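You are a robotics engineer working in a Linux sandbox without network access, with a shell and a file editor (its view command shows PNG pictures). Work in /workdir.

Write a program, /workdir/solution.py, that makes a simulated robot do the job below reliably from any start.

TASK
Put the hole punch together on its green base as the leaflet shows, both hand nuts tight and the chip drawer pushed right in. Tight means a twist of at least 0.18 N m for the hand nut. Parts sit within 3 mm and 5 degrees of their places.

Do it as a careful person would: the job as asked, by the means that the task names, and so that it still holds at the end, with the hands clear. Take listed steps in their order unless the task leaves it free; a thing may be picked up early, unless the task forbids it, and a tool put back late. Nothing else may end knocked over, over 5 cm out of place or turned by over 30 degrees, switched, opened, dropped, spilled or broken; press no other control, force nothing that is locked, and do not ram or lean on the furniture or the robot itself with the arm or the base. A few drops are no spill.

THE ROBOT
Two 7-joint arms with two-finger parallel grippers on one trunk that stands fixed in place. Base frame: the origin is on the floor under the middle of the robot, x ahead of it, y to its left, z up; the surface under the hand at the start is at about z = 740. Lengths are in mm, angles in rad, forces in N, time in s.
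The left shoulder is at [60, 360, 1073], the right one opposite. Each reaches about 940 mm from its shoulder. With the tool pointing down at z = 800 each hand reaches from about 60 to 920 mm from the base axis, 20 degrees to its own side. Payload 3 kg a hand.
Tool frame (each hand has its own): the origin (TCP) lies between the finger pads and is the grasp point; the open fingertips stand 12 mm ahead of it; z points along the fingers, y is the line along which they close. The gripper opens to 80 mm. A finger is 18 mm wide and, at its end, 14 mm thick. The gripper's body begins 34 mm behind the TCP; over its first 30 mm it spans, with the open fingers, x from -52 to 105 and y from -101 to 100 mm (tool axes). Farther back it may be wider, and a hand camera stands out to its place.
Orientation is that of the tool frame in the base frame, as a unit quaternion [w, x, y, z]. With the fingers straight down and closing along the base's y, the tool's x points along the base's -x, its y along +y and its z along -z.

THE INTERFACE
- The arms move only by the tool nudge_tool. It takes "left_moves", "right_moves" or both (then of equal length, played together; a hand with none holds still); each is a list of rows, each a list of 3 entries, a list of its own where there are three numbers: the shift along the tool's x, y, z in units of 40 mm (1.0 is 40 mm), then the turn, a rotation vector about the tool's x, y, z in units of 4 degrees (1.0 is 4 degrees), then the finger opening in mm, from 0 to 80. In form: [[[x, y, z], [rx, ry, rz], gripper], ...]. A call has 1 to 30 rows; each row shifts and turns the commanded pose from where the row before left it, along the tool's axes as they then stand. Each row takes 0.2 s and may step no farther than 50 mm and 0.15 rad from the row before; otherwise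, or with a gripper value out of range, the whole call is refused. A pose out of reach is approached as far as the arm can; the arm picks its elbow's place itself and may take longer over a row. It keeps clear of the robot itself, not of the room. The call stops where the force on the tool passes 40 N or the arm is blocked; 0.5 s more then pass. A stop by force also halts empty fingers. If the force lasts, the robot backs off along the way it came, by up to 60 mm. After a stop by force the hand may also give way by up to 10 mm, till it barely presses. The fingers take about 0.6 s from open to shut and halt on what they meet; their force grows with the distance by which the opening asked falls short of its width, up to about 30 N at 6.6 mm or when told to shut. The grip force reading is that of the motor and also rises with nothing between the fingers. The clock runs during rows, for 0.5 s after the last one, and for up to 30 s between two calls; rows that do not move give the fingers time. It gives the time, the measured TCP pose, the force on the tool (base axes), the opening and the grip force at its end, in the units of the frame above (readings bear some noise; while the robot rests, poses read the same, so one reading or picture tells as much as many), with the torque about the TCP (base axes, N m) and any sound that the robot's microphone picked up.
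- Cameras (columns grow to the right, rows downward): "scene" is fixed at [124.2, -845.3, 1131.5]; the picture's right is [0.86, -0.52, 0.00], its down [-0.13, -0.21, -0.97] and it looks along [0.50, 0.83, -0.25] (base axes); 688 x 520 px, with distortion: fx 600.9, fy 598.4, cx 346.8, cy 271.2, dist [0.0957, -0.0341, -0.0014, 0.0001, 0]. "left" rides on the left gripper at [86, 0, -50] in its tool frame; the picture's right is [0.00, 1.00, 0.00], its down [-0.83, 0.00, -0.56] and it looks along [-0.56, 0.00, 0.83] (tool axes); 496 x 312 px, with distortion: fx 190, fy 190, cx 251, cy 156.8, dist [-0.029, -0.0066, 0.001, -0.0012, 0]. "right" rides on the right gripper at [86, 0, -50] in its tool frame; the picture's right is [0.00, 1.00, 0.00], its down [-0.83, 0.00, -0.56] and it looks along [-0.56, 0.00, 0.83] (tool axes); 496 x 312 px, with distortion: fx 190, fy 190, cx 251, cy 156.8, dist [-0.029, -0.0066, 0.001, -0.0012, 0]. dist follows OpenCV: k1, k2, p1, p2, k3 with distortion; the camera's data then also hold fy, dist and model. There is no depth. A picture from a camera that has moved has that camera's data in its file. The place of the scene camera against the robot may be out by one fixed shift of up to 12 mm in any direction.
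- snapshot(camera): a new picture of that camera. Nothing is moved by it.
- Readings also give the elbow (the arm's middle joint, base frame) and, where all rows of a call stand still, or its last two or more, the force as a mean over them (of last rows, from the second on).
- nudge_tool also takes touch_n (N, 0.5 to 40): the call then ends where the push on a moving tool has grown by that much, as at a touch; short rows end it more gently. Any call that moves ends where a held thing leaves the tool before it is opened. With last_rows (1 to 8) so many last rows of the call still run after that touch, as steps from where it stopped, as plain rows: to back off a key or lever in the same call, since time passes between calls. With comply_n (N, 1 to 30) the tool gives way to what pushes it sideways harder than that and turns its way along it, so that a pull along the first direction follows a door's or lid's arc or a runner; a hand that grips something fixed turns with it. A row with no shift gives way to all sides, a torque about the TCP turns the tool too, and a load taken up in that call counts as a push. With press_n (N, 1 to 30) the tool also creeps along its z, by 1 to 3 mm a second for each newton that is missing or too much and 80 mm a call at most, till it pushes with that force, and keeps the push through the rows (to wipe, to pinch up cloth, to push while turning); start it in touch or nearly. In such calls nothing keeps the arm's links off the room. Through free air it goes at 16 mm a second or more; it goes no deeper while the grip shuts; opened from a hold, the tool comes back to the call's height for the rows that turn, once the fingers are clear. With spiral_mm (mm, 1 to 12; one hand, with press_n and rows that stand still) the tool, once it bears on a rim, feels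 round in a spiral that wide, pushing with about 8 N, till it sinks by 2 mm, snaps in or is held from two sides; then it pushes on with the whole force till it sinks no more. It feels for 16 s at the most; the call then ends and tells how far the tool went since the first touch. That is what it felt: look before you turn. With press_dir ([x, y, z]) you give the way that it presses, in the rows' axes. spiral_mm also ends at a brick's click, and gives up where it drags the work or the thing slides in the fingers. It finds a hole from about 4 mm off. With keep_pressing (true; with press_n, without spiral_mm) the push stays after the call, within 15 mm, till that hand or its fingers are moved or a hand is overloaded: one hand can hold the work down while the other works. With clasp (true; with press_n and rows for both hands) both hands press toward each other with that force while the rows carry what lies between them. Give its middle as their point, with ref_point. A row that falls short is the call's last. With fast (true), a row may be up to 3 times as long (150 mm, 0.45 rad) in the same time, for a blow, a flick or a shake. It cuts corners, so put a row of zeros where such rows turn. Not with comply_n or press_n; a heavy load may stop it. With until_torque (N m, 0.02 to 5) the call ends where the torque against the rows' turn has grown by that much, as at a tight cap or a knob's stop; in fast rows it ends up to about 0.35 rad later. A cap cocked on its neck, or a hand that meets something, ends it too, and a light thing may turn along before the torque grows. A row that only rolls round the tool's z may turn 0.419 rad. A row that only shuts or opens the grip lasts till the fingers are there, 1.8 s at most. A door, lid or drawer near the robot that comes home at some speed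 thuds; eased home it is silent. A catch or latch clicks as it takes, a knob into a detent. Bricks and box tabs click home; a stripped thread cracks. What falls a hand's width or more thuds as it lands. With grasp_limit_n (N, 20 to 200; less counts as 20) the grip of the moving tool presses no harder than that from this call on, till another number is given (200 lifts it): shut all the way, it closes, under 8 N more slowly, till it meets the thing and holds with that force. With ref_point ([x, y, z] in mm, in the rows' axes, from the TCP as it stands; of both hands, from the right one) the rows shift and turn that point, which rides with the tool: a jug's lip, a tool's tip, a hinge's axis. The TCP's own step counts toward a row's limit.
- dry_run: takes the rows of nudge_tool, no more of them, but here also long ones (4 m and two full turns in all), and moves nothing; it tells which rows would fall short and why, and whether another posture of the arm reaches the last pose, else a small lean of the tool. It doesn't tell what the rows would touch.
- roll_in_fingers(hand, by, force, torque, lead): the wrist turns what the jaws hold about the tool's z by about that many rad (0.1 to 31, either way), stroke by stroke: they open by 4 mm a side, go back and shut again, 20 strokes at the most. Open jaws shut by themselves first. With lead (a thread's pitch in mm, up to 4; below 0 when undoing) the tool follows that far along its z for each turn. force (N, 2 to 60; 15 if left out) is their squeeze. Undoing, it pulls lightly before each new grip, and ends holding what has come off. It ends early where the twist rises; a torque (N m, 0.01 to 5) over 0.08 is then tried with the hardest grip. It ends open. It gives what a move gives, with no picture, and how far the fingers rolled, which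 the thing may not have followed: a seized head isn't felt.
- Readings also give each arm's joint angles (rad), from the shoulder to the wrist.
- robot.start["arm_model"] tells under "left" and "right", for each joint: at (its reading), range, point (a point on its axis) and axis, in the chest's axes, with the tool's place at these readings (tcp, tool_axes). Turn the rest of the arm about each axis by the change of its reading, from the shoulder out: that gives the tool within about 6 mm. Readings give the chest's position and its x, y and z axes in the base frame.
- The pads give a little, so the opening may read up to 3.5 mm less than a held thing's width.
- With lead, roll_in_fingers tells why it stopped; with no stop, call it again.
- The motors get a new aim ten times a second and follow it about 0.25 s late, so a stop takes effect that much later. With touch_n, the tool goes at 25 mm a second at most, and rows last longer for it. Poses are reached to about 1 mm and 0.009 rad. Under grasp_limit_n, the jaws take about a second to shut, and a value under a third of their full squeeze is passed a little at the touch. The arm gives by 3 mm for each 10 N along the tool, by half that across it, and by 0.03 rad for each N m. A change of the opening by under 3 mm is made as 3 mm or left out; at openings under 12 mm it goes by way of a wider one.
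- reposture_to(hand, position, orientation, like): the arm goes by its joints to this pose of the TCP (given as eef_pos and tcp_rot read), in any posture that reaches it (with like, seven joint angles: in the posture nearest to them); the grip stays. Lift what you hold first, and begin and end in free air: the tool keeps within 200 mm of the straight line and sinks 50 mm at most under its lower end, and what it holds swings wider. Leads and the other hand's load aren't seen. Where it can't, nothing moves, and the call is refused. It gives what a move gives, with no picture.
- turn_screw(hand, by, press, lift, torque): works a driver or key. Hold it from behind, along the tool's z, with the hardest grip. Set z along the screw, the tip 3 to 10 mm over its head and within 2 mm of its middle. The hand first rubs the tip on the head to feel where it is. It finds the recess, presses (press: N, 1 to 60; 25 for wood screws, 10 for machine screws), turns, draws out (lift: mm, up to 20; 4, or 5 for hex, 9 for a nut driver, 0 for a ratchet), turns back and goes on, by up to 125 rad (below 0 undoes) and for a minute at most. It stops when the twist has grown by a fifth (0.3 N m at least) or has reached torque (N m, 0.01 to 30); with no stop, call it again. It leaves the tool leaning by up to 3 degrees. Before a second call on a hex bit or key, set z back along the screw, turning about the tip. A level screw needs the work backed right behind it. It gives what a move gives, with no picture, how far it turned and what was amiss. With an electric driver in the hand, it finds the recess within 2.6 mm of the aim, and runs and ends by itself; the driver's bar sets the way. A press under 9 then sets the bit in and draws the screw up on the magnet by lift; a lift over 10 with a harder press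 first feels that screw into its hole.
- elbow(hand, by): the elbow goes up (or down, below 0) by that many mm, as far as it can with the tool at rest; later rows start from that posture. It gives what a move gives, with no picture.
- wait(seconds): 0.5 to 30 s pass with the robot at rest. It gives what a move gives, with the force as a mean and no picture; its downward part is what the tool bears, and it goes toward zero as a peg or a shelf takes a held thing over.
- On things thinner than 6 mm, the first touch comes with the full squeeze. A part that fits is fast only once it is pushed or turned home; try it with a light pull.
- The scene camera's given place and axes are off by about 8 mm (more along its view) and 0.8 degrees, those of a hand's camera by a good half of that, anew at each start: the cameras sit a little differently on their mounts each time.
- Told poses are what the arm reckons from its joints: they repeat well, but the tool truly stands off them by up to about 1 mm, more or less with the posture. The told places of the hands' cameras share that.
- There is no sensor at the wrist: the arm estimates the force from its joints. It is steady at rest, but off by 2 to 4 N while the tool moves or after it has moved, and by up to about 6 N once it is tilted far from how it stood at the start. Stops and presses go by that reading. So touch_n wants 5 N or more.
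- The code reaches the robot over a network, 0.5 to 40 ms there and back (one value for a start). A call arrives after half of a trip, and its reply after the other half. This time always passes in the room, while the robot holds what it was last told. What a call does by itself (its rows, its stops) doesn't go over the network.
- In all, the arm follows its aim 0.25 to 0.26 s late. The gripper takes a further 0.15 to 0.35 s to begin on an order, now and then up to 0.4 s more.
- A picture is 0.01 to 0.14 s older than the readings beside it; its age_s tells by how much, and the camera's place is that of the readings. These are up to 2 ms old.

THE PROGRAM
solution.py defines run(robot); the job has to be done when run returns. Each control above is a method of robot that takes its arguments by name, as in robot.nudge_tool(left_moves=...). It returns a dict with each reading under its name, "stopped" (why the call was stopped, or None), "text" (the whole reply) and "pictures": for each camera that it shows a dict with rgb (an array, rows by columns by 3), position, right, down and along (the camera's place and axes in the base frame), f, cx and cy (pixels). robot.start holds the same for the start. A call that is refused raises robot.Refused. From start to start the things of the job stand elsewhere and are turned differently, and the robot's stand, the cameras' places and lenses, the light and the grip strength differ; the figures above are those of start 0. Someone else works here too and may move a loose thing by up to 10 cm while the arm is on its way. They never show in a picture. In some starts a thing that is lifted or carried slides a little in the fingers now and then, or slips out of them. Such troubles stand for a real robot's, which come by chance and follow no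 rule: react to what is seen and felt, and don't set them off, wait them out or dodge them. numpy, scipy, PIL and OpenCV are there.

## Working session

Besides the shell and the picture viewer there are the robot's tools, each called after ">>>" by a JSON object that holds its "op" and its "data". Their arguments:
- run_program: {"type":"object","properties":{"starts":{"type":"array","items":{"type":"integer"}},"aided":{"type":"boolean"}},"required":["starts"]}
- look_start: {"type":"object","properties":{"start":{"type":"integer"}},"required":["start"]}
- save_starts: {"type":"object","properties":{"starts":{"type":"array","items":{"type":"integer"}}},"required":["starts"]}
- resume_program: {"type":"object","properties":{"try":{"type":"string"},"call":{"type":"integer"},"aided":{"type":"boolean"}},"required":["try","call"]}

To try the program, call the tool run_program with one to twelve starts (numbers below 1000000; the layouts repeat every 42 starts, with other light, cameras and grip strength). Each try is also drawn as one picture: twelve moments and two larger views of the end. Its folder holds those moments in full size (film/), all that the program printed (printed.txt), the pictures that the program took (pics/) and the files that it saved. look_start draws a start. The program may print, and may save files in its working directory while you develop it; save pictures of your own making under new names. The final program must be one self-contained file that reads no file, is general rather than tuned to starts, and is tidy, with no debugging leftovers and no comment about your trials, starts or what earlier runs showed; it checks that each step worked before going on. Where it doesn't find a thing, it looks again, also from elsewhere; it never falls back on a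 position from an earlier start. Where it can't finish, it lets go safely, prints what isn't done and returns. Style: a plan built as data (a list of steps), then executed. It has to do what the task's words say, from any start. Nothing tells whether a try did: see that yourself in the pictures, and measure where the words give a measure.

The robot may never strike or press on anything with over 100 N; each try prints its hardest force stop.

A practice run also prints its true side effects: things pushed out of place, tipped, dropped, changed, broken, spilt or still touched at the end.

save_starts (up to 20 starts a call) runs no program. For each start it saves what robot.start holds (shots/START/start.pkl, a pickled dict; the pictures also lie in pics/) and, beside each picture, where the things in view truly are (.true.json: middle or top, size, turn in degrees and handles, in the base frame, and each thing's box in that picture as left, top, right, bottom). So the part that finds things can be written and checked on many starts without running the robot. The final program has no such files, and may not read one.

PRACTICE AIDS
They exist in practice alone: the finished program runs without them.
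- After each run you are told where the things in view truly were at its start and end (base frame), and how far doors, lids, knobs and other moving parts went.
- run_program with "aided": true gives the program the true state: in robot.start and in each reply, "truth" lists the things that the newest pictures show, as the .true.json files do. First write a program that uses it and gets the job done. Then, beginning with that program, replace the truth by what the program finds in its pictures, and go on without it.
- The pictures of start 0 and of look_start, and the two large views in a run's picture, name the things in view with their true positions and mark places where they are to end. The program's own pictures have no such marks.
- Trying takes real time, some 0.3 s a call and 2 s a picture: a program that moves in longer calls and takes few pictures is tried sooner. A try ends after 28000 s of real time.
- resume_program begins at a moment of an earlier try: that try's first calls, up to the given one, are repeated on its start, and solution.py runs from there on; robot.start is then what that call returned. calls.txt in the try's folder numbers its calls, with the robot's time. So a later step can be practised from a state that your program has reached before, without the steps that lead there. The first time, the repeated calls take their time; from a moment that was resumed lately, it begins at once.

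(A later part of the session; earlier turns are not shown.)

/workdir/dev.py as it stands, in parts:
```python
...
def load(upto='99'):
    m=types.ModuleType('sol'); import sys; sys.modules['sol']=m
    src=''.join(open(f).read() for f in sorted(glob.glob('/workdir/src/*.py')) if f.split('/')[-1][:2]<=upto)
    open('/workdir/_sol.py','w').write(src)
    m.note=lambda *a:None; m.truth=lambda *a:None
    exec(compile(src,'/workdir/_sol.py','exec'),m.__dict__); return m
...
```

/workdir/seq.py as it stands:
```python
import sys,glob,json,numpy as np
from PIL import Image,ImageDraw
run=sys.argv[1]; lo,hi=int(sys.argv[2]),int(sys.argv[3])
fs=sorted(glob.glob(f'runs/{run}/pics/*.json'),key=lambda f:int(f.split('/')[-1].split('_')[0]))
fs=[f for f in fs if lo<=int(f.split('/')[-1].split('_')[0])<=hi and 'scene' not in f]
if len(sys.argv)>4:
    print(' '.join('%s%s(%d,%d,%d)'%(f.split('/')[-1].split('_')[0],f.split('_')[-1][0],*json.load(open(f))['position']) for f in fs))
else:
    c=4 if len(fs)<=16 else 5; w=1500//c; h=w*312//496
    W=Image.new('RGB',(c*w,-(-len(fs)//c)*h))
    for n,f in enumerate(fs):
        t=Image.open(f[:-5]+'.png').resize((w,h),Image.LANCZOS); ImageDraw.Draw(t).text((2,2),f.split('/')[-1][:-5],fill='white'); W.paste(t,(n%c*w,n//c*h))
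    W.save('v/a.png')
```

>>> {"op": "run_program", "data": {"starts": [233,234,235,236,237,239,240,241,242,243], "aided": false}}

```text
start 233: the program ran to its end; ended at 1167 s after 531 calls; force stops 0; side effects: none; picture: runs/061_start233/film.png
truly, at the start (base frame, mm): die plate middle [517.0, 213.0, 751.0], turned -13.0 degrees; guide block middle [579.0, 376.0, 775.0], turned 180.0 degrees; brass spacer middle [425.0, -197.0, 758.0], turned -98.0 degrees; brass spacer middle [469.0, -202.0, 758.0], turned -98.0 degrees; return spring middle [492.0, 141.0, 753.0], turned -178.0 degrees; punch pin middle [499.0, 0.0, 745.0], turned -87.0 degrees; return spring middle [647.0, 74.0, 753.0], turned -67.0 degrees; punch pin middle [425.0, 98.0, 745.0], turned -161.0 degrees; return spring middle [558.0, -153.0, 761.0], turned 77.0 degrees; punch pin middle [392.0, 19.0, 745.0], turned -125.0 degrees; return spring middle [493.0, -38.0, 753.0], turned -104.0 degrees; punch pin middle [491.0, -71.0, 745.0], turned -78.0 degrees; press bar middle [652.0, -20.0, 759.0], turned 89.0 degrees; chip drawer middle [554.0, -319.0, 748.0], turned -165.0 degrees; hand nut middle [513.0, -208.0, 756.0], turned -98.0 degrees; hand nut middle [703.0, -282.0, 748.0], turned 4.0 degrees
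truly, at the end (base frame, mm): die plate middle [580.0, 50.0, 771.0], turned -90.0 degrees; guide block middle [580.0, 49.0, 814.0], turned -90.0 degrees; brass spacer middle [592.0, 128.0, 776.0], turned -157.0 degrees; return spring middle [570.0, 97.0, 806.0], turned 152.0 degrees; punch pin middle [570.0, 33.0, 803.0], turned 45.0 degrees; return spring middle [571.0, 2.0, 806.0], turned -9.0 degrees; punch pin middle [570.0, 1.0, 803.0], turned 91.0 degrees; return spring middle [570.0, 34.0, 806.0], turned 111.0 degrees; punch pin middle [570.0, 98.0, 803.0], turned -21.0 degrees; return spring middle [570.0, 65.0, 806.0], turned -80.0 degrees; punch pin middle [570.0, 66.0, 803.0], turned -60.0 degrees; press bar middle [577.0, 49.0, 847.0], turned -90.0 degrees; chip drawer middle [558.0, 50.0, 750.0], turned -90.0 degrees; hand nut middle [592.0, 128.0, 805.0], turned -145.0 degrees; hand nut middle [592.0, -28.0, 805.0], turned -33.0 degrees; brass letter middle [485.0, 445.0, 760.0], turned -90.0 degrees

start 234: the program ran to its end; ended at 1029 s after 481 calls; force stops 0; side effects: none; picture: runs/061_start234/film.png
truly, at the start (base frame, mm): die plate middle [573.0, 326.0, 751.0], turned -5.0 degrees; guide block middle [616.0, 433.0, 782.0], turned 23.0 degrees; brass spacer middle [514.0, -111.0, 758.0], turned -90.0 degrees; brass spacer middle [558.0, -111.0, 758.0], turned -90.0 degrees; return spring middle [379.0, 59.0, 753.0], turned 57.0 degrees; punch pin middle [630.0, 24.0, 745.0], turned -75.0 degrees; return spring middle [793.0, -255.0, 753.0], turned -12.0 degrees; punch pin middle [660.0, 91.0, 745.0], turned -155.0 degrees; return spring middle [685.0, 98.0, 753.0], turned 171.0 degrees; punch pin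 middle [548.0, 262.0, 764.0], turned 131.0 degrees; return spring middle [727.0, 123.0, 753.0], turned 103.0 degrees; punch pin middle [341.0, -11.0, 745.0], turned 76.0 degrees; press bar middle [453.0, 172.0, 759.0], turned 94.0 degrees; chip drawer middle [449.0, -226.0, 748.0], turned 23.0 degrees; hand nut middle [566.0, -167.0, 748.0], turned -97.0 degrees; hand nut middle [746.0, 61.0, 748.0], turned -122.0 degrees
truly, at the end (base frame, mm): die plate middle [581.0, 150.0, 771.0], turned -90.0 degrees; guide block middle [580.0, 150.0, 814.0], turned -90.0 degrees; return spring middle [570.0, 198.0, 806.0], turned 37.0 degrees; punch pin middle [570.0, 199.0, 803.0], turned 165.0 degrees; return spring middle [570.0, 101.0, 806.0], turned 56.0 degrees; punch pin middle [570.0, 102.0, 803.0], turned -44.0 degrees; return spring middle [570.0, 166.0, 806.0], turned -161.0 degrees; punch pin middle [570.0, 166.0, 803.0], turned -31.0 degrees; return spring middle [570.0, 134.0, 806.0], turned 72.0 degrees; punch pin middle [571.0, 134.0, 803.0], turned 60.0 degrees; press bar middle [577.0, 150.0, 847.0], turned -90.0 degrees; chip drawer middle [558.0, 150.0, 750.0], turned -90.0 degrees; hand nut middle [592.0, 228.0, 805.0], turned -101.0 degrees; hand nut middle [592.0, 72.0, 805.0], turned 175.0 degrees; brass letter middle [485.0, 545.0, 760.0], turned -90.0 degrees; brass letter middle [485.0, 605.0, 760.0], turned -88.0 degrees

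start 235: the program ran to its end; ended at 1290 s after 568 calls; force stops 0; side effects: none; picture: runs/061_start235/film.png
truly, at the start (base frame, mm): die plate middle [518.0, 102.0, 751.0], turned 10.0 degrees; guide block middle [725.0, 245.0, 779.0], turned -37.0 degrees; brass spacer middle [564.0, -311.0, 758.0], turned -90.0 degrees; brass spacer middle [608.0, -311.0, 758.0], turned -90.0 degrees; return spring middle [441.0, -130.0, 753.0], turned 34.0 degrees; punch pin middle [782.0, -410.0, 745.0], turned 165.0 degrees; return spring middle [772.0, -195.0, 753.0], turned 163.0 degrees; punch pin middle [478.0, -65.0, 745.0], turned 48.0 degrees; return spring middle [861.0, -337.0, 753.0], turned 147.0 degrees; punch pin middle [675.0, 89.0, 745.0], turned -130.0 degrees; return spring middle [527.0, -237.0, 746.0], turned 89.0 degrees; punch pin middle [506.0, 22.0, 745.0], turned 107.0 degrees; press bar middle [735.0, -68.0, 759.0], turned 90.0 degrees; chip drawer middle [637.0, -488.0, 748.0], turned -4.0 degrees; hand nut middle [568.0, -358.0, 748.0], turned 70.0 degrees; hand nut middle [729.0, -294.0, 752.0], turned -95.0 degrees
truly, at the end (base frame, mm): die plate middle [630.0, -50.0, 771.0], turned -90.0 degrees; guide block middle [631.0, -50.0, 814.0], turned -90.0 degrees; return spring middle [621.0, -66.0, 806.0], turned -101.0 degrees; punch pin middle [620.0, -2.0, 803.0], turned -139.0 degrees; return spring middle [620.0, -34.0, 806.0], turned 160.0 degrees; punch pin middle [621.0, -66.0, 803.0], turned 31.0 degrees; return spring middle [620.0, -98.0, 806.0], turned 177.0 degrees; punch pin middle [620.0, -98.0, 803.0], turned 180.0 degrees; return spring middle [621.0, -2.0, 806.0], turned -68.0 degrees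; punch pin middle [620.0, -34.0, 803.0], turned -76.0 degrees; press bar middle [627.0, -50.0, 847.0], turned -90.0 degrees; chip drawer middle [608.0, -50.0, 750.0], turned -90.0 degrees; hand nut middle [642.0, -128.0, 805.0], turned 11.0 degrees; hand nut middle [642.0, 28.0, 805.0], turned -32.0 degrees; brass letter middle [535.0, 405.0, 760.0], turned -88.0 degrees; brass letter middle [535.0, 345.0, 760.0], turned -90.0 degrees

start 236: the program ran to its end; ended at 1207 s after 550 calls; force stops 1, the hardest at 40 N; side effects: none; picture: runs/061_start236/film.png
truly, at the start (base frame, mm): die plate middle [573.0, 218.0, 751.0], turned 24.0 degrees; guide block middle [486.0, 267.0, 783.0], turned -168.0 degrees; brass spacer middle [514.0, -261.0, 758.0], turned -90.0 degrees; brass spacer middle [558.0, -261.0, 758.0], turned -90.0 degrees; return spring middle [702.0, -370.0, 753.0], turned -152.0 degrees; punch pin middle [507.0, 61.0, 745.0], turned 172.0 degrees; return spring middle [727.0, -47.0, 753.0], turned -42.0 degrees; punch pin middle [430.0, -241.0, 745.0], turned 18.0 degrees; return spring middle [399.0, -165.0, 753.0], turned -66.0 degrees; punch pin middle [673.0, -104.0, 745.0], turned -52.0 degrees; return spring middle [497.0, -362.0, 753.0], turned -15.0 degrees; punch pin middle [726.0, -189.0, 745.0], turned -22.0 degrees; press bar middle [663.0, 15.0, 759.0], turned -88.0 degrees; chip drawer middle [604.0, -365.0, 748.0], turned 2.0 degrees; hand nut middle [602.0, -261.0, 756.0], turned -90.0 degrees; hand nut middle [793.0, -271.0, 748.0], turned 70.0 degrees
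truly, at the end (base frame, mm): die plate middle [580.0, 0.0, 771.0], turned -90.0 degrees; guide block middle [580.0, -1.0, 814.0], turned -90.0 degrees; return spring middle [570.0, -17.0, 806.0], turned -135.0 degrees; punch pin middle [570.0, -16.0, 803.0], turned -105.0 degrees; return spring middle [570.0, 16.0, 806.0], turned -34.0 degrees; punch pin middle [570.0, 16.0, 803.0], turned 166.0 degrees; return spring middle [570.0, 47.0, 806.0], turned -154.0 degrees; punch pin middle [571.0, 48.0, 803.0], turned -13.0 degrees; return spring middle [571.0, -49.0, 806.0], turned 39.0 degrees; punch pin middle [571.0, -48.0, 803.0], turned -165.0 degrees; press bar middle [577.0, -1.0, 847.0], turned -90.0 degrees; chip drawer middle [558.0, 0.0, 750.0], turned -90.0 degrees; hand nut middle [592.0, 78.0, 805.0], turned -98.0 degrees; hand nut middle [592.0, -78.0, 805.0], turned -25.0 degrees; brass letter middle [485.0, 455.0, 760.0], turned -88.0 degrees; brass letter middle [485.0, 395.0, 760.0], turned -90.0 degrees

start 237: the program ran to its end; ended at 1188 s after 528 calls; force stops 0; side effects: none; picture: runs/061_start237/film.png
truly, at the start (base frame, mm): die plate middle [589.0, 258.0, 751.0], turned 0.0 degrees; guide block middle [593.0, 384.0, 780.0], turned 158.0 degrees; brass spacer middle [514.0, -161.0, 758.0], turned -90.0 degrees; brass spacer middle [558.0, -161.0, 758.0], turned -90.0 degrees; return spring middle [671.0, 2.0, 753.0], turned -80.0 degrees; punch pin middle [387.0, 51.0, 745.0], turned -134.0 degrees; return spring middle [666.0, -35.0, 753.0], turned -126.0 degrees; punch pin middle [529.0, 162.0, 745.0], turned -172.0 degrees; return spring middle [587.0, -214.0, 753.0], turned 105.0 degrees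; punch pin middle [707.0, -170.0, 745.0], turned -171.0 degrees; return spring middle [488.0, 7.0, 753.0], turned -61.0 degrees; punch pin middle [445.0, 121.0, 745.0], turned -69.0 degrees; press bar middle [676.0, 117.0, 759.0], turned -80.0 degrees; chip drawer middle [486.0, -316.0, 748.0], turned -148.0 degrees; hand nut middle [602.0, -161.0, 756.0], turned -90.0 degrees; hand nut middle [637.0, -283.0, 748.0], turned -109.0 degrees
truly, at the end (base frame, mm): die plate middle [580.0, 99.0, 771.0], turned -90.0 degrees; guide block middle [580.0, 101.0, 814.0], turned -90.0 degrees; brass spacer middle [592.0, 178.0, 776.0], turned -82.0 degrees; return spring middle [570.0, 116.0, 806.0], turned -21.0 degrees; punch pin middle [570.0, 52.0, 803.0], turned 165.0 degrees; return spring middle [570.0, 84.0, 806.0], turned 158.0 degrees; punch pin middle [570.0, 148.0, 803.0], turned 30.0 degrees; return spring middle [570.0, 148.0, 806.0], turned -155.0 degrees; punch pin middle [571.0, 116.0, 803.0], turned 178.0 degrees; return spring middle [570.0, 53.0, 806.0], turned -38.0 degrees; punch pin middle [570.0, 84.0, 803.0], turned 15.0 degrees; press bar middle [577.0, 101.0, 847.0], turned -90.0 degrees; chip drawer middle [558.0, 101.0, 750.0], turned -90.0 degrees; hand nut middle [592.0, 22.0, 805.0], turned -89.0 degrees; hand nut middle [592.0, 178.0, 805.0], turned -157.0 degrees; brass letter middle [592.0, 495.0, 760.0], turned -85.0 degrees

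start 239: the program ran to its end; ended at 1223 s after 563 calls; force stops 0; side effects: none; picture: runs/061_start239/film.png
truly, at the start (base frame, mm): die plate middle [403.0, 124.0, 751.0], turned -31.0 degrees; guide block middle [451.0, 252.0, 779.0], turned -19.0 degrees; brass spacer middle [566.0, -298.0, 758.0], turned -86.0 degrees; brass spacer middle [610.0, -295.0, 758.0], turned -86.0 degrees; return spring middle [499.0, -75.0, 753.0], turned -60.0 degrees; punch pin middle [643.0, -169.0, 745.0], turned 81.0 degrees; return spring middle [586.0, -403.0, 753.0], turned -43.0 degrees; punch pin middle [652.0, -382.0, 745.0], turned 7.0 degrees; return spring middle [476.0, -220.0, 753.0], turned 92.0 degrees; punch pin middle [606.0, 80.0, 745.0], turned -108.0 degrees; return spring middle [384.0, -40.0, 753.0], turned 58.0 degrees; punch pin middle [436.0, -64.0, 745.0], turned -89.0 degrees; press bar middle [667.0, -36.0, 759.0], turned -98.0 degrees; chip drawer middle [453.0, -444.0, 748.0], turned 72.0 degrees; hand nut middle [654.0, -292.0, 756.0], turned -86.0 degrees; hand nut middle [716.0, -292.0, 756.0], turned 28.0 degrees
truly, at the end (base frame, mm): die plate middle [580.0, -50.0, 771.0], turned -90.0 degrees; guide block middle [580.0, -50.0, 814.0], turned -90.0 degrees; brass spacer middle [592.0, 28.0, 776.0], turned -58.0 degrees; return spring middle [570.0, -34.0, 806.0], turned -15.0 degrees; punch pin middle [570.0, -3.0, 803.0], turned -75.0 degrees; return spring middle [569.0, -66.0, 806.0], turned -10.0 degrees; punch pin middle [570.0, -34.0, 803.0], turned -164.0 degrees; return spring middle [570.0, -98.0, 806.0], turned 172.0 degrees; punch pin middle [570.0, -98.0, 803.0], turned -165.0 degrees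; return spring middle [570.0, -3.0, 806.0], turned -135.0 degrees; punch pin middle [570.0, -66.0, 803.0], turned -1.0 degrees; press bar middle [576.0, -51.0, 847.0], turned -91.0 degrees; chip drawer middle [558.0, -50.0, 750.0], turned -90.0 degrees; hand nut middle [592.0, -128.0, 805.0], turned -103.0 degrees; hand nut middle [592.0, 28.0, 805.0], turned 8.0 degrees; brass letter middle [485.0, 405.0, 760.0], turned -88.0 degrees

start 240: the program ran to its end; ended at 1459 s after 616 calls; force stops 0; side effects: none; picture: runs/061_start240/film.png
truly, at the start (base frame, mm): die plate middle [641.0, 243.0, 751.0], turned -9.0 degrees; guide block middle [652.0, 318.0, 783.0], turned -9.0 degrees; brass spacer middle [514.0, -211.0, 758.0], turned -90.0 degrees; brass spacer middle [558.0, -211.0, 758.0], turned -90.0 degrees; return spring middle [656.0, -362.0, 753.0], turned 162.0 degrees; punch pin middle [440.0, -189.0, 745.0], turned -27.0 degrees; return spring middle [431.0, -6.0, 753.0], turned 157.0 degrees; punch pin middle [506.0, 169.0, 745.0], turned 20.0 degrees; return spring middle [543.0, -147.0, 761.0], turned 139.0 degrees; punch pin middle [713.0, -337.0, 745.0], turned 110.0 degrees; return spring middle [647.0, -61.0, 753.0], turned -23.0 degrees; punch pin middle [403.0, 49.0, 745.0], turned -116.0 degrees; press bar middle [678.0, 52.0, 759.0], turned -117.0 degrees; chip drawer middle [542.0, -318.0, 748.0], turned 99.0 degrees; hand nut middle [602.0, -211.0, 756.0], turned -90.0 degrees; hand nut middle [637.0, -281.0, 748.0], turned 65.0 degrees
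truly, at the end (base frame, mm): die plate middle [580.0, 50.0, 771.0], turned -90.0 degrees; guide block middle [580.0, 50.0, 814.0], turned -90.0 degrees; brass spacer middle [592.0, 128.0, 776.0], turned 141.0 degrees; return spring middle [570.0, 2.0, 806.0], turned -140.0 degrees; punch pin middle [570.0, 2.0, 803.0], turned -165.0 degrees; return spring middle [571.0, 66.0, 806.0], turned -175.0 degrees; punch pin middle [571.0, 66.0, 803.0], turned 150.0 degrees; return spring middle [570.0, 98.0, 806.0], turned -10.0 degrees; punch pin middle [570.0, 34.0, 803.0], turned 15.0 degrees; return spring middle [570.0, 33.0, 806.0], turned -68.0 degrees; punch pin middle [570.0, 98.0, 803.0], turned -18.0 degrees; press bar middle [577.0, 50.0, 847.0], turned -91.0 degrees; chip drawer middle [558.0, 49.0, 750.0], turned -90.0 degrees; hand nut middle [592.0, -28.0, 805.0], turned -98.0 degrees; hand nut middle [592.0, 128.0, 805.0], turned -43.0 degrees; brass letter middle [485.0, 505.0, 760.0], turned -88.0 degrees

start 241: the program ran to its end; ended at 1201 s after 549 calls; force stops 0; side effects: none; picture: runs/061_start241/film.png
truly, at the start (base frame, mm): die plate middle [573.0, 108.0, 751.0], turned 11.0 degrees; guide block middle [576.0, 278.0, 775.0], turned -178.0 degrees; brass spacer middle [514.0, -311.0, 758.0], turned -90.0 degrees; brass spacer middle [558.0, -311.0, 758.0], turned -90.0 degrees; return spring middle [471.0, -10.0, 753.0], turned 36.0 degrees; punch pin middle [713.0, -163.0, 745.0], turned -9.0 degrees; return spring middle [419.0, -82.0, 753.0], turned 92.0 degrees; punch pin middle [400.0, -203.0, 745.0], turned 35.0 degrees; return spring middle [705.0, -271.0, 753.0], turned -154.0 degrees;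 punch pin middle [703.0, 81.0, 745.0], turned 134.0 degrees; return spring middle [484.0, -95.0, 753.0], turned 35.0 degrees; punch pin middle [665.0, -147.0, 745.0], turned -42.0 degrees; press bar middle [662.0, -48.0, 759.0], turned -85.0 degrees; chip drawer middle [368.0, -383.0, 748.0], turned 15.0 degrees; hand nut middle [670.0, -421.0, 748.0], turned -32.0 degrees; hand nut middle [702.0, -334.0, 748.0], turned -107.0 degrees
truly, at the end (base frame, mm): die plate middle [580.0, -50.0, 771.0], turned -90.0 degrees; guide block middle [580.0, -50.0, 814.0], turned -90.0 degrees; brass spacer middle [592.0, 28.0, 776.0], turned -53.0 degrees; return spring middle [569.0, -66.0, 806.0], turned 23.0 degrees; punch pin middle [571.0, -2.0, 803.0], turned 15.0 degrees; return spring middle [570.0, -3.0, 806.0], turned -96.0 degrees; punch pin middle [570.0, -99.0, 803.0], turned 90.0 degrees; return spring middle [570.0, -34.0, 806.0], turned -1.0 degrees; punch pin middle [570.0, -66.0, 803.0], turned -65.0 degrees; return spring middle [570.0, -98.0, 806.0], turned 68.0 degrees; punch pin middle [570.0, -34.0, 803.0], turned -43.0 degrees; press bar middle [577.0, -50.0, 847.0], turned -90.0 degrees; chip drawer middle [558.0, -50.0, 750.0], turned -90.0 degrees; hand nut middle [592.0, -128.0, 805.0], turned -19.0 degrees; hand nut middle [592.0, 28.0, 805.0], turned -123.0 degrees; brass letter middle [485.0, 345.0, 760.0], turned -90.0 degrees

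start 242: the program ran to its end; ended at 1212 s after 545 calls; force stops 0; side effects: none; picture: runs/061_start242/film.png
truly, at the start (base frame, mm): die plate middle [548.0, 341.0, 751.0], turned 15.0 degrees; guide block middle [600.0, 442.0, 782.0], turned -163.0 degrees; brass spacer middle [514.0, -91.0, 758.0], turned -89.0 degrees; brass spacer middle [558.0, -91.0, 758.0], turned -89.0 degrees; return spring middle [464.0, 69.0, 753.0], turned 122.0 degrees; punch pin middle [741.0, -162.0, 745.0], turned -27.0 degrees; return spring middle [702.0, 119.0, 753.0], turned 80.0 degrees; punch pin middle [482.0, 270.0, 745.0], turned 74.0 degrees; return spring middle [523.0, -33.0, 761.0], turned -151.0 degrees; punch pin middle [370.0, 107.0, 745.0], turned 110.0 degrees; return spring middle [426.0, 73.0, 753.0], turned 11.0 degrees; punch pin middle [720.0, -31.0, 745.0], turned 166.0 degrees; press bar middle [700.0, 215.0, 759.0], turned -96.0 degrees; chip drawer middle [400.0, -275.0, 748.0], turned 76.0 degrees; hand nut middle [611.0, -210.0, 748.0], turned -8.0 degrees; hand nut middle [731.0, -101.0, 748.0], turned 89.0 degrees
truly, at the end (base frame, mm): die plate middle [580.0, 150.0, 771.0], turned -90.0 degrees; guide block middle [580.0, 150.0, 814.0], turned -90.0 degrees; return spring middle [571.0, 102.0, 806.0], turned 50.0 degrees; punch pin middle [570.0, 102.0, 804.0], turned -90.0 degrees; return spring middle [570.0, 166.0, 806.0], turned 88.0 degrees; punch pin middle [571.0, 167.0, 803.0], turned 90.0 degrees; return spring middle [570.0, 135.0, 806.0], turned -112.0 degrees; punch pin middle [570.0, 135.0, 804.0], turned 31.0 degrees; return spring middle [570.0, 199.0, 806.0], turned 146.0 degrees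; punch pin middle [570.0, 198.0, 803.0], turned 16.0 degrees; press bar middle [577.0, 150.0, 847.0], turned -90.0 degrees; chip drawer middle [558.0, 151.0, 750.0], turned -90.0 degrees; hand nut middle [592.0, 228.0, 805.0], turned -3.0 degrees; hand nut middle [592.0, 72.0, 805.0], turned 115.0 degrees; brass letter middle [485.0, 545.0, 760.0], turned -90.0 degrees; brass letter middle [485.0, 605.0, 760.0], turned -88.0 degrees

start 243: the program ran to its end; ended at 1160 s after 501 calls; force stops 0; side effects: none; picture: runs/061_start243/film.png
truly, at the start (base frame, mm): die plate middle [580.0, 175.0, 751.0], turned 2.0 degrees; guide block middle [479.0, 282.0, 779.0], turned -153.0 degrees; brass spacer middle [496.0, -280.0, 758.0], turned -88.0 degrees; brass spacer middle [540.0, -279.0, 758.0], turned -88.0 degrees; return spring middle [509.0, -104.0, 753.0], turned -92.0 degrees; punch pin middle [463.0, -352.0, 745.0], turned -96.0 degrees; return spring middle [672.0, -91.0, 753.0], turned -147.0 degrees; punch pin middle [725.0, -386.0, 745.0], turned 172.0 degrees; return spring middle [481.0, -5.0, 753.0], turned 44.0 degrees; punch pin middle [641.0, -133.0, 745.0], turned 90.0 degrees; return spring middle [457.0, -237.0, 746.0], turned 93.0 degrees; punch pin middle [454.0, 47.0, 745.0], turned 50.0 degrees; press bar middle [685.0, 29.0, 759.0], turned -110.0 degrees; chip drawer middle [503.0, -464.0, 748.0], turned 69.0 degrees; hand nut middle [589.0, -306.0, 754.0], turned -167.0 degrees; hand nut middle [732.0, -266.0, 748.0], turned -15.0 degrees
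truly, at the end (base frame, mm): die plate middle [580.0, 0.0, 771.0], turned -90.0 degrees; guide block middle [580.0, 0.0, 814.0], turned -90.0 degrees; brass spacer middle [592.0, 78.0, 776.0], turned 167.0 degrees; return spring middle [570.0, -48.0, 806.0], turned -49.0 degrees; punch pin middle [570.0, 48.0, 803.0], turned -15.0 degrees; return spring middle [570.0, 16.0, 806.0], turned 156.0 degrees; punch pin middle [570.0, 16.0, 803.0], turned -165.0 degrees; return spring middle [570.0, -16.0, 806.0], turned 40.0 degrees; punch pin middle [570.0, -48.0, 803.0], turned -167.0 degrees; return spring middle [570.0, 48.0, 806.0], turned 128.0 degrees; punch pin middle [570.0, -16.0, 803.0], turned 60.0 degrees; press bar middle [577.0, 0.0, 847.0], turned -90.0 degrees; chip drawer middle [558.0, 0.0, 750.0], turned -90.0 degrees; hand nut middle [592.0, 78.0, 805.0], turned -73.0 degrees; hand nut middle [592.0, -78.0, 805.0], turned -18.0 degrees; brass letter middle [538.0, 395.0, 760.0], turned 2.0 degrees
```

```bash
cd /workdir; for s in 233 234 235 236 237 239 240 241 242 243; do echo "== $s: $(wc -c < runs/061_start$s/printed.txt) bytes; $(python seq.py 061_start$s 35 999 t | tr ' ' '\n' | awk -F'[(,)]' '{z=$4; if (z>=932 && z<=957) c=c" "$1} END{print c}')"; done; python chk.py 061 233:580:50 234:580:150 235:630:-50 236:580:0 237:580:100 239:580:-50 240:580:50 241:580:-50 242:580:150 243:580:0 && echo ok
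```

```text
== 233: 0 bytes;  356l 383l 385l 426l 428l 453l 455l 551r 553r 559r
== 234: 0 bytes;  049l 052l 055l 375l 500l 505l
== 235: 0 bytes;  104l 107l 166r 168r 171r 180r 183r 185r 443r 445r 447r 554r 556r 591r 593r 597r
== 236: 0 bytes;  131l 134l 401r 424r 506l 508l 528l 530l 574l 578l
== 237: 0 bytes;  110l 113l 115l 129r 131r 375l 378l 380l 544l 547l 552l
== 239: 0 bytes;  111r 113r 115r 378l 395r 397r 399r 414r 416r 418r 440l 442l 444l 466r 468r 470r 512r 514r 589r 591r 596r
== 240: 0 bytes;  191r 193r 196r 524r 545r
== 241: 0 bytes;  067l 070l 072l 140r 142r 144r 438l 458r 475l 477l 479l 574r 576r 580r
== 242: 0 bytes;  110l 113l 115l 164l 166l 169l 391l 442r 444r 446r 480r 482r 525l 527l 559l 563l 571r 573r
== 243: 0 bytes;  148r 150r 153r 337r 339r 341r 385r 407l 410l 520l 522l 527l
ok
```

View /workdir/v/a.png

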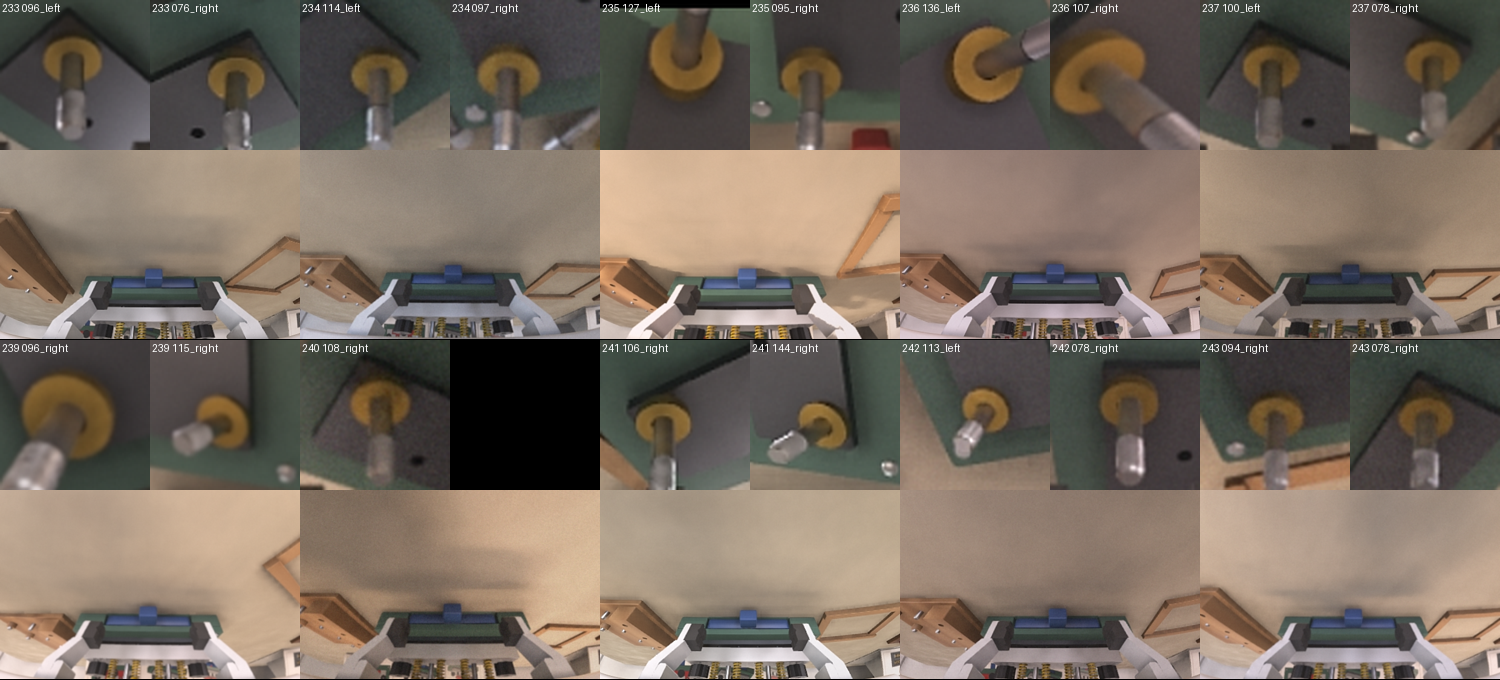

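```bash
cd /workdir && python seq.py 061_start240 60 215 t && python - <<'E'
import glob,json
from PIL import Image,ImageDraw
pairs=[]
for s in (233,234,235,236,237,239,240,241,242,243):
    fs=sorted((f for f in glob.glob(f'runs/061_start{s}/pics/*.json') if 'scene' not in f),key=lambda f:int(f.split('/')[-1].split('_')[0]))
    P=[(int(f.split('/')[-1].split('_')[0]),json.load(open(f))['position'],f[:-5]+'.png') for f in fs]
    for a,b,c in zip(P,P[1:],P[2:]):
        if a[0]>42 and 930<b[1][2]<960 and 925<c[1][2]<950 and b[1][2]-c[1][2]>5 and c[0]-b[0]<=3 and b[0]-a[0]>=6: pairs.append((s,a,b))
print([(s,a[0],b[0]) for s,a,b in pairs])
T=[(s,x) for s,a,b in pairs for x in (a,b)]
W=Image.new('RGB',(1500,-(-len(T)//6)*157))
for n,(s,x) in enumerate(T):
    t=Image.open(x[2]).resize((250,157),Image.LANCZOS); ImageDraw.Draw(t).text((2,2),'%d %d'%(s,x[0]),fill='white'); W.paste(t,(n%6*250,n//6*157))
W.save('v/b.png')
E
```

```text
065l(579,121,896) 067l(581,120,897) 073l(581,121,897) 077r(482,-169,856) 084r(529,33,873) 089r(530,32,879) 091r(437,-168,857) 100r(668,169,874) 102r(665,169,872) 108r(666,169,879) 113l(474,248,845) 124l(453,-91,846) 131r(648,-357,846) 141r(520,99,845) 144r(409,-241,890) 153r(429,-211,889) 159l(566,333,865) 166l(581,136,890) 168l(581,136,890) 172l(582,137,897) 176r(557,-138,856) 182r(530,33,882) 187r(530,33,914) 189r(614,-198,849) 191r(542,-279,948) 193r(653,-374,938) 196r(657,-188,938) 198r(644,-235,850) 206r(667,171,881) 208r(665,171,882) 213r(665,171,915)
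[(233, 419, 426), (233, 444, 453), (235, 157, 166), (235, 173, 180), (235, 543, 554), (236, 123, 131), (236, 493, 506), (236, 518, 528), (237, 103, 110), (237, 119, 129), (239, 388, 395), (239, 405, 414), (239, 499, 512), (241, 58, 67), (241, 467, 475), (242, 102, 110), (242, 157, 164), (242, 468, 480), (242, 519, 525)]
```

View /workdir/v/b.png

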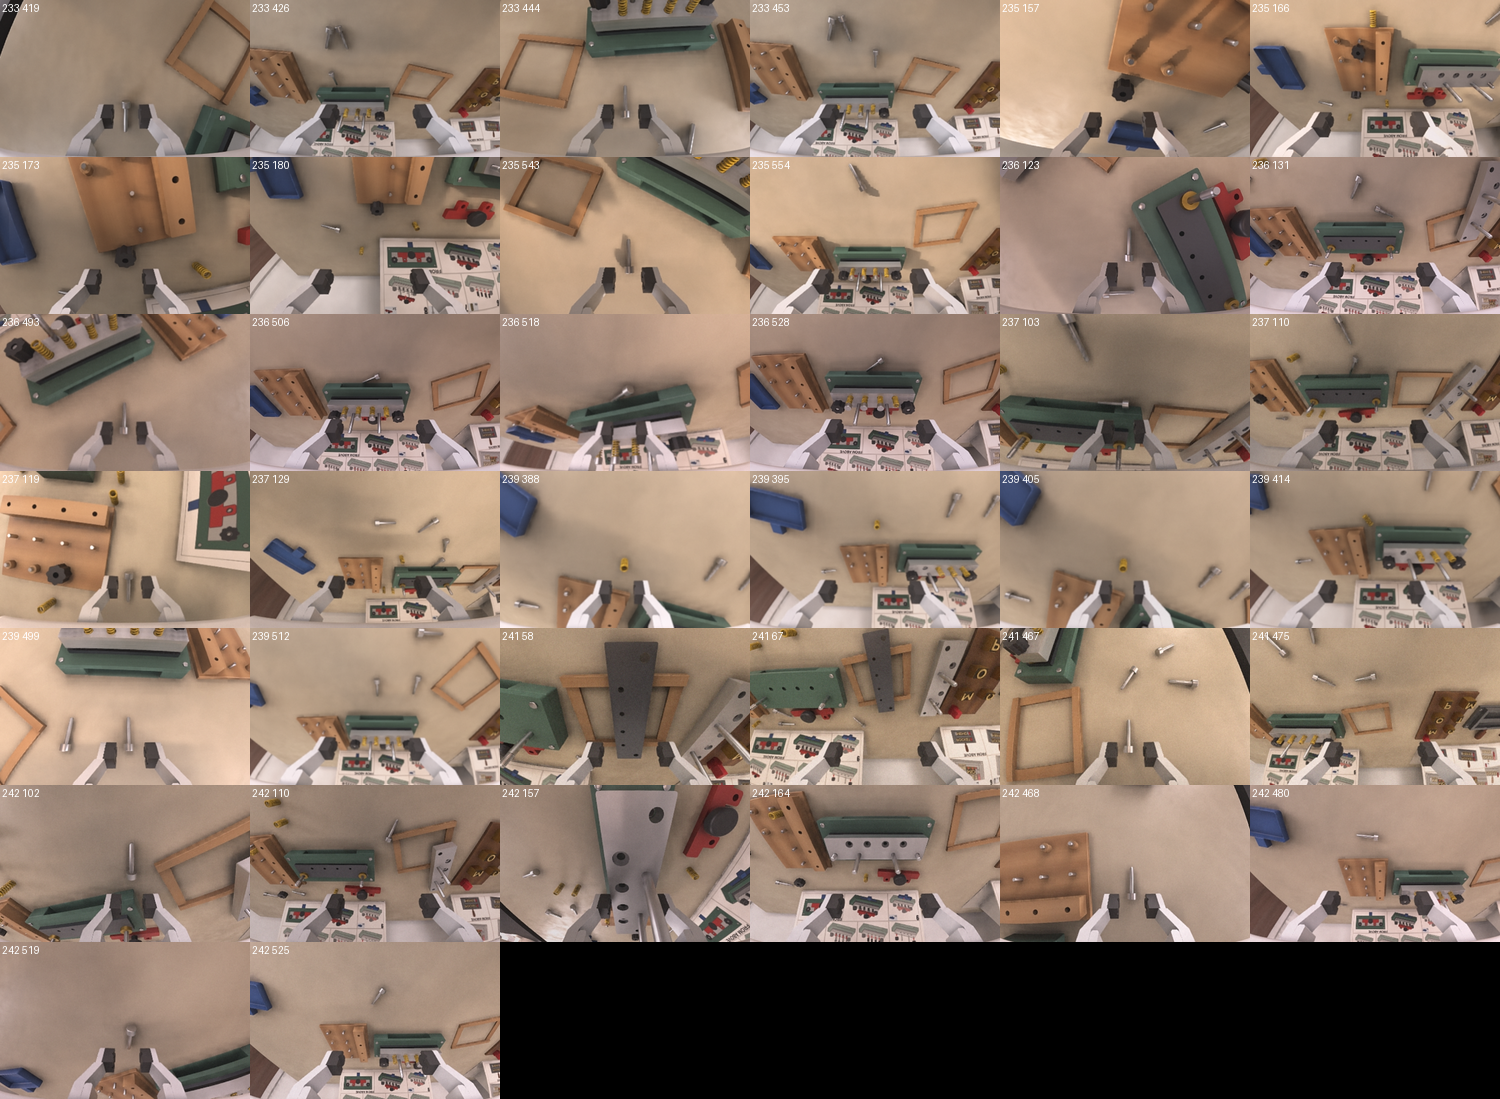

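View /workdir/runs/061_start240/pics/089_right.png

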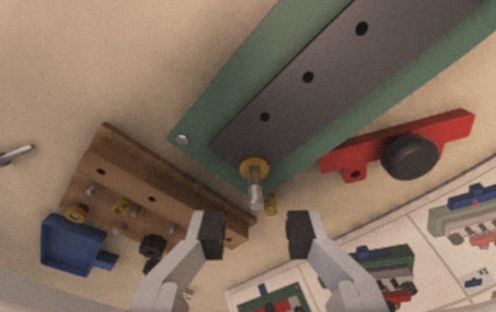

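```bash
cd /workdir && cmp solution.py final_b.py && cmp solution.py runs/061_start243/solution.py && echo same && head -22 solution.py
```

```text
same
"""Puts the four-hole punch together on its green base, in the order of the leaflet.

Lengths are in mm and angles in degrees unless named otherwise. A pose is a 4 x 4 matrix.
The frame of a part has z up as the part sits in the punch, x along the row of pins and y
toward the back of the punch.
"""
import copy
import functools
import itertools
from dataclasses import dataclass

import cv2
import numpy as np
from scipy import ndimage, signal
from scipy.spatial.transform import Rotation

X, Y, Z = np.eye(3)
SIDES = ("left", "right")
TABLE = 740.0
LEAST_SUPPORT = 0.11
MARGINS = (1, 2.3, 3.7, 5.5, 14)
```

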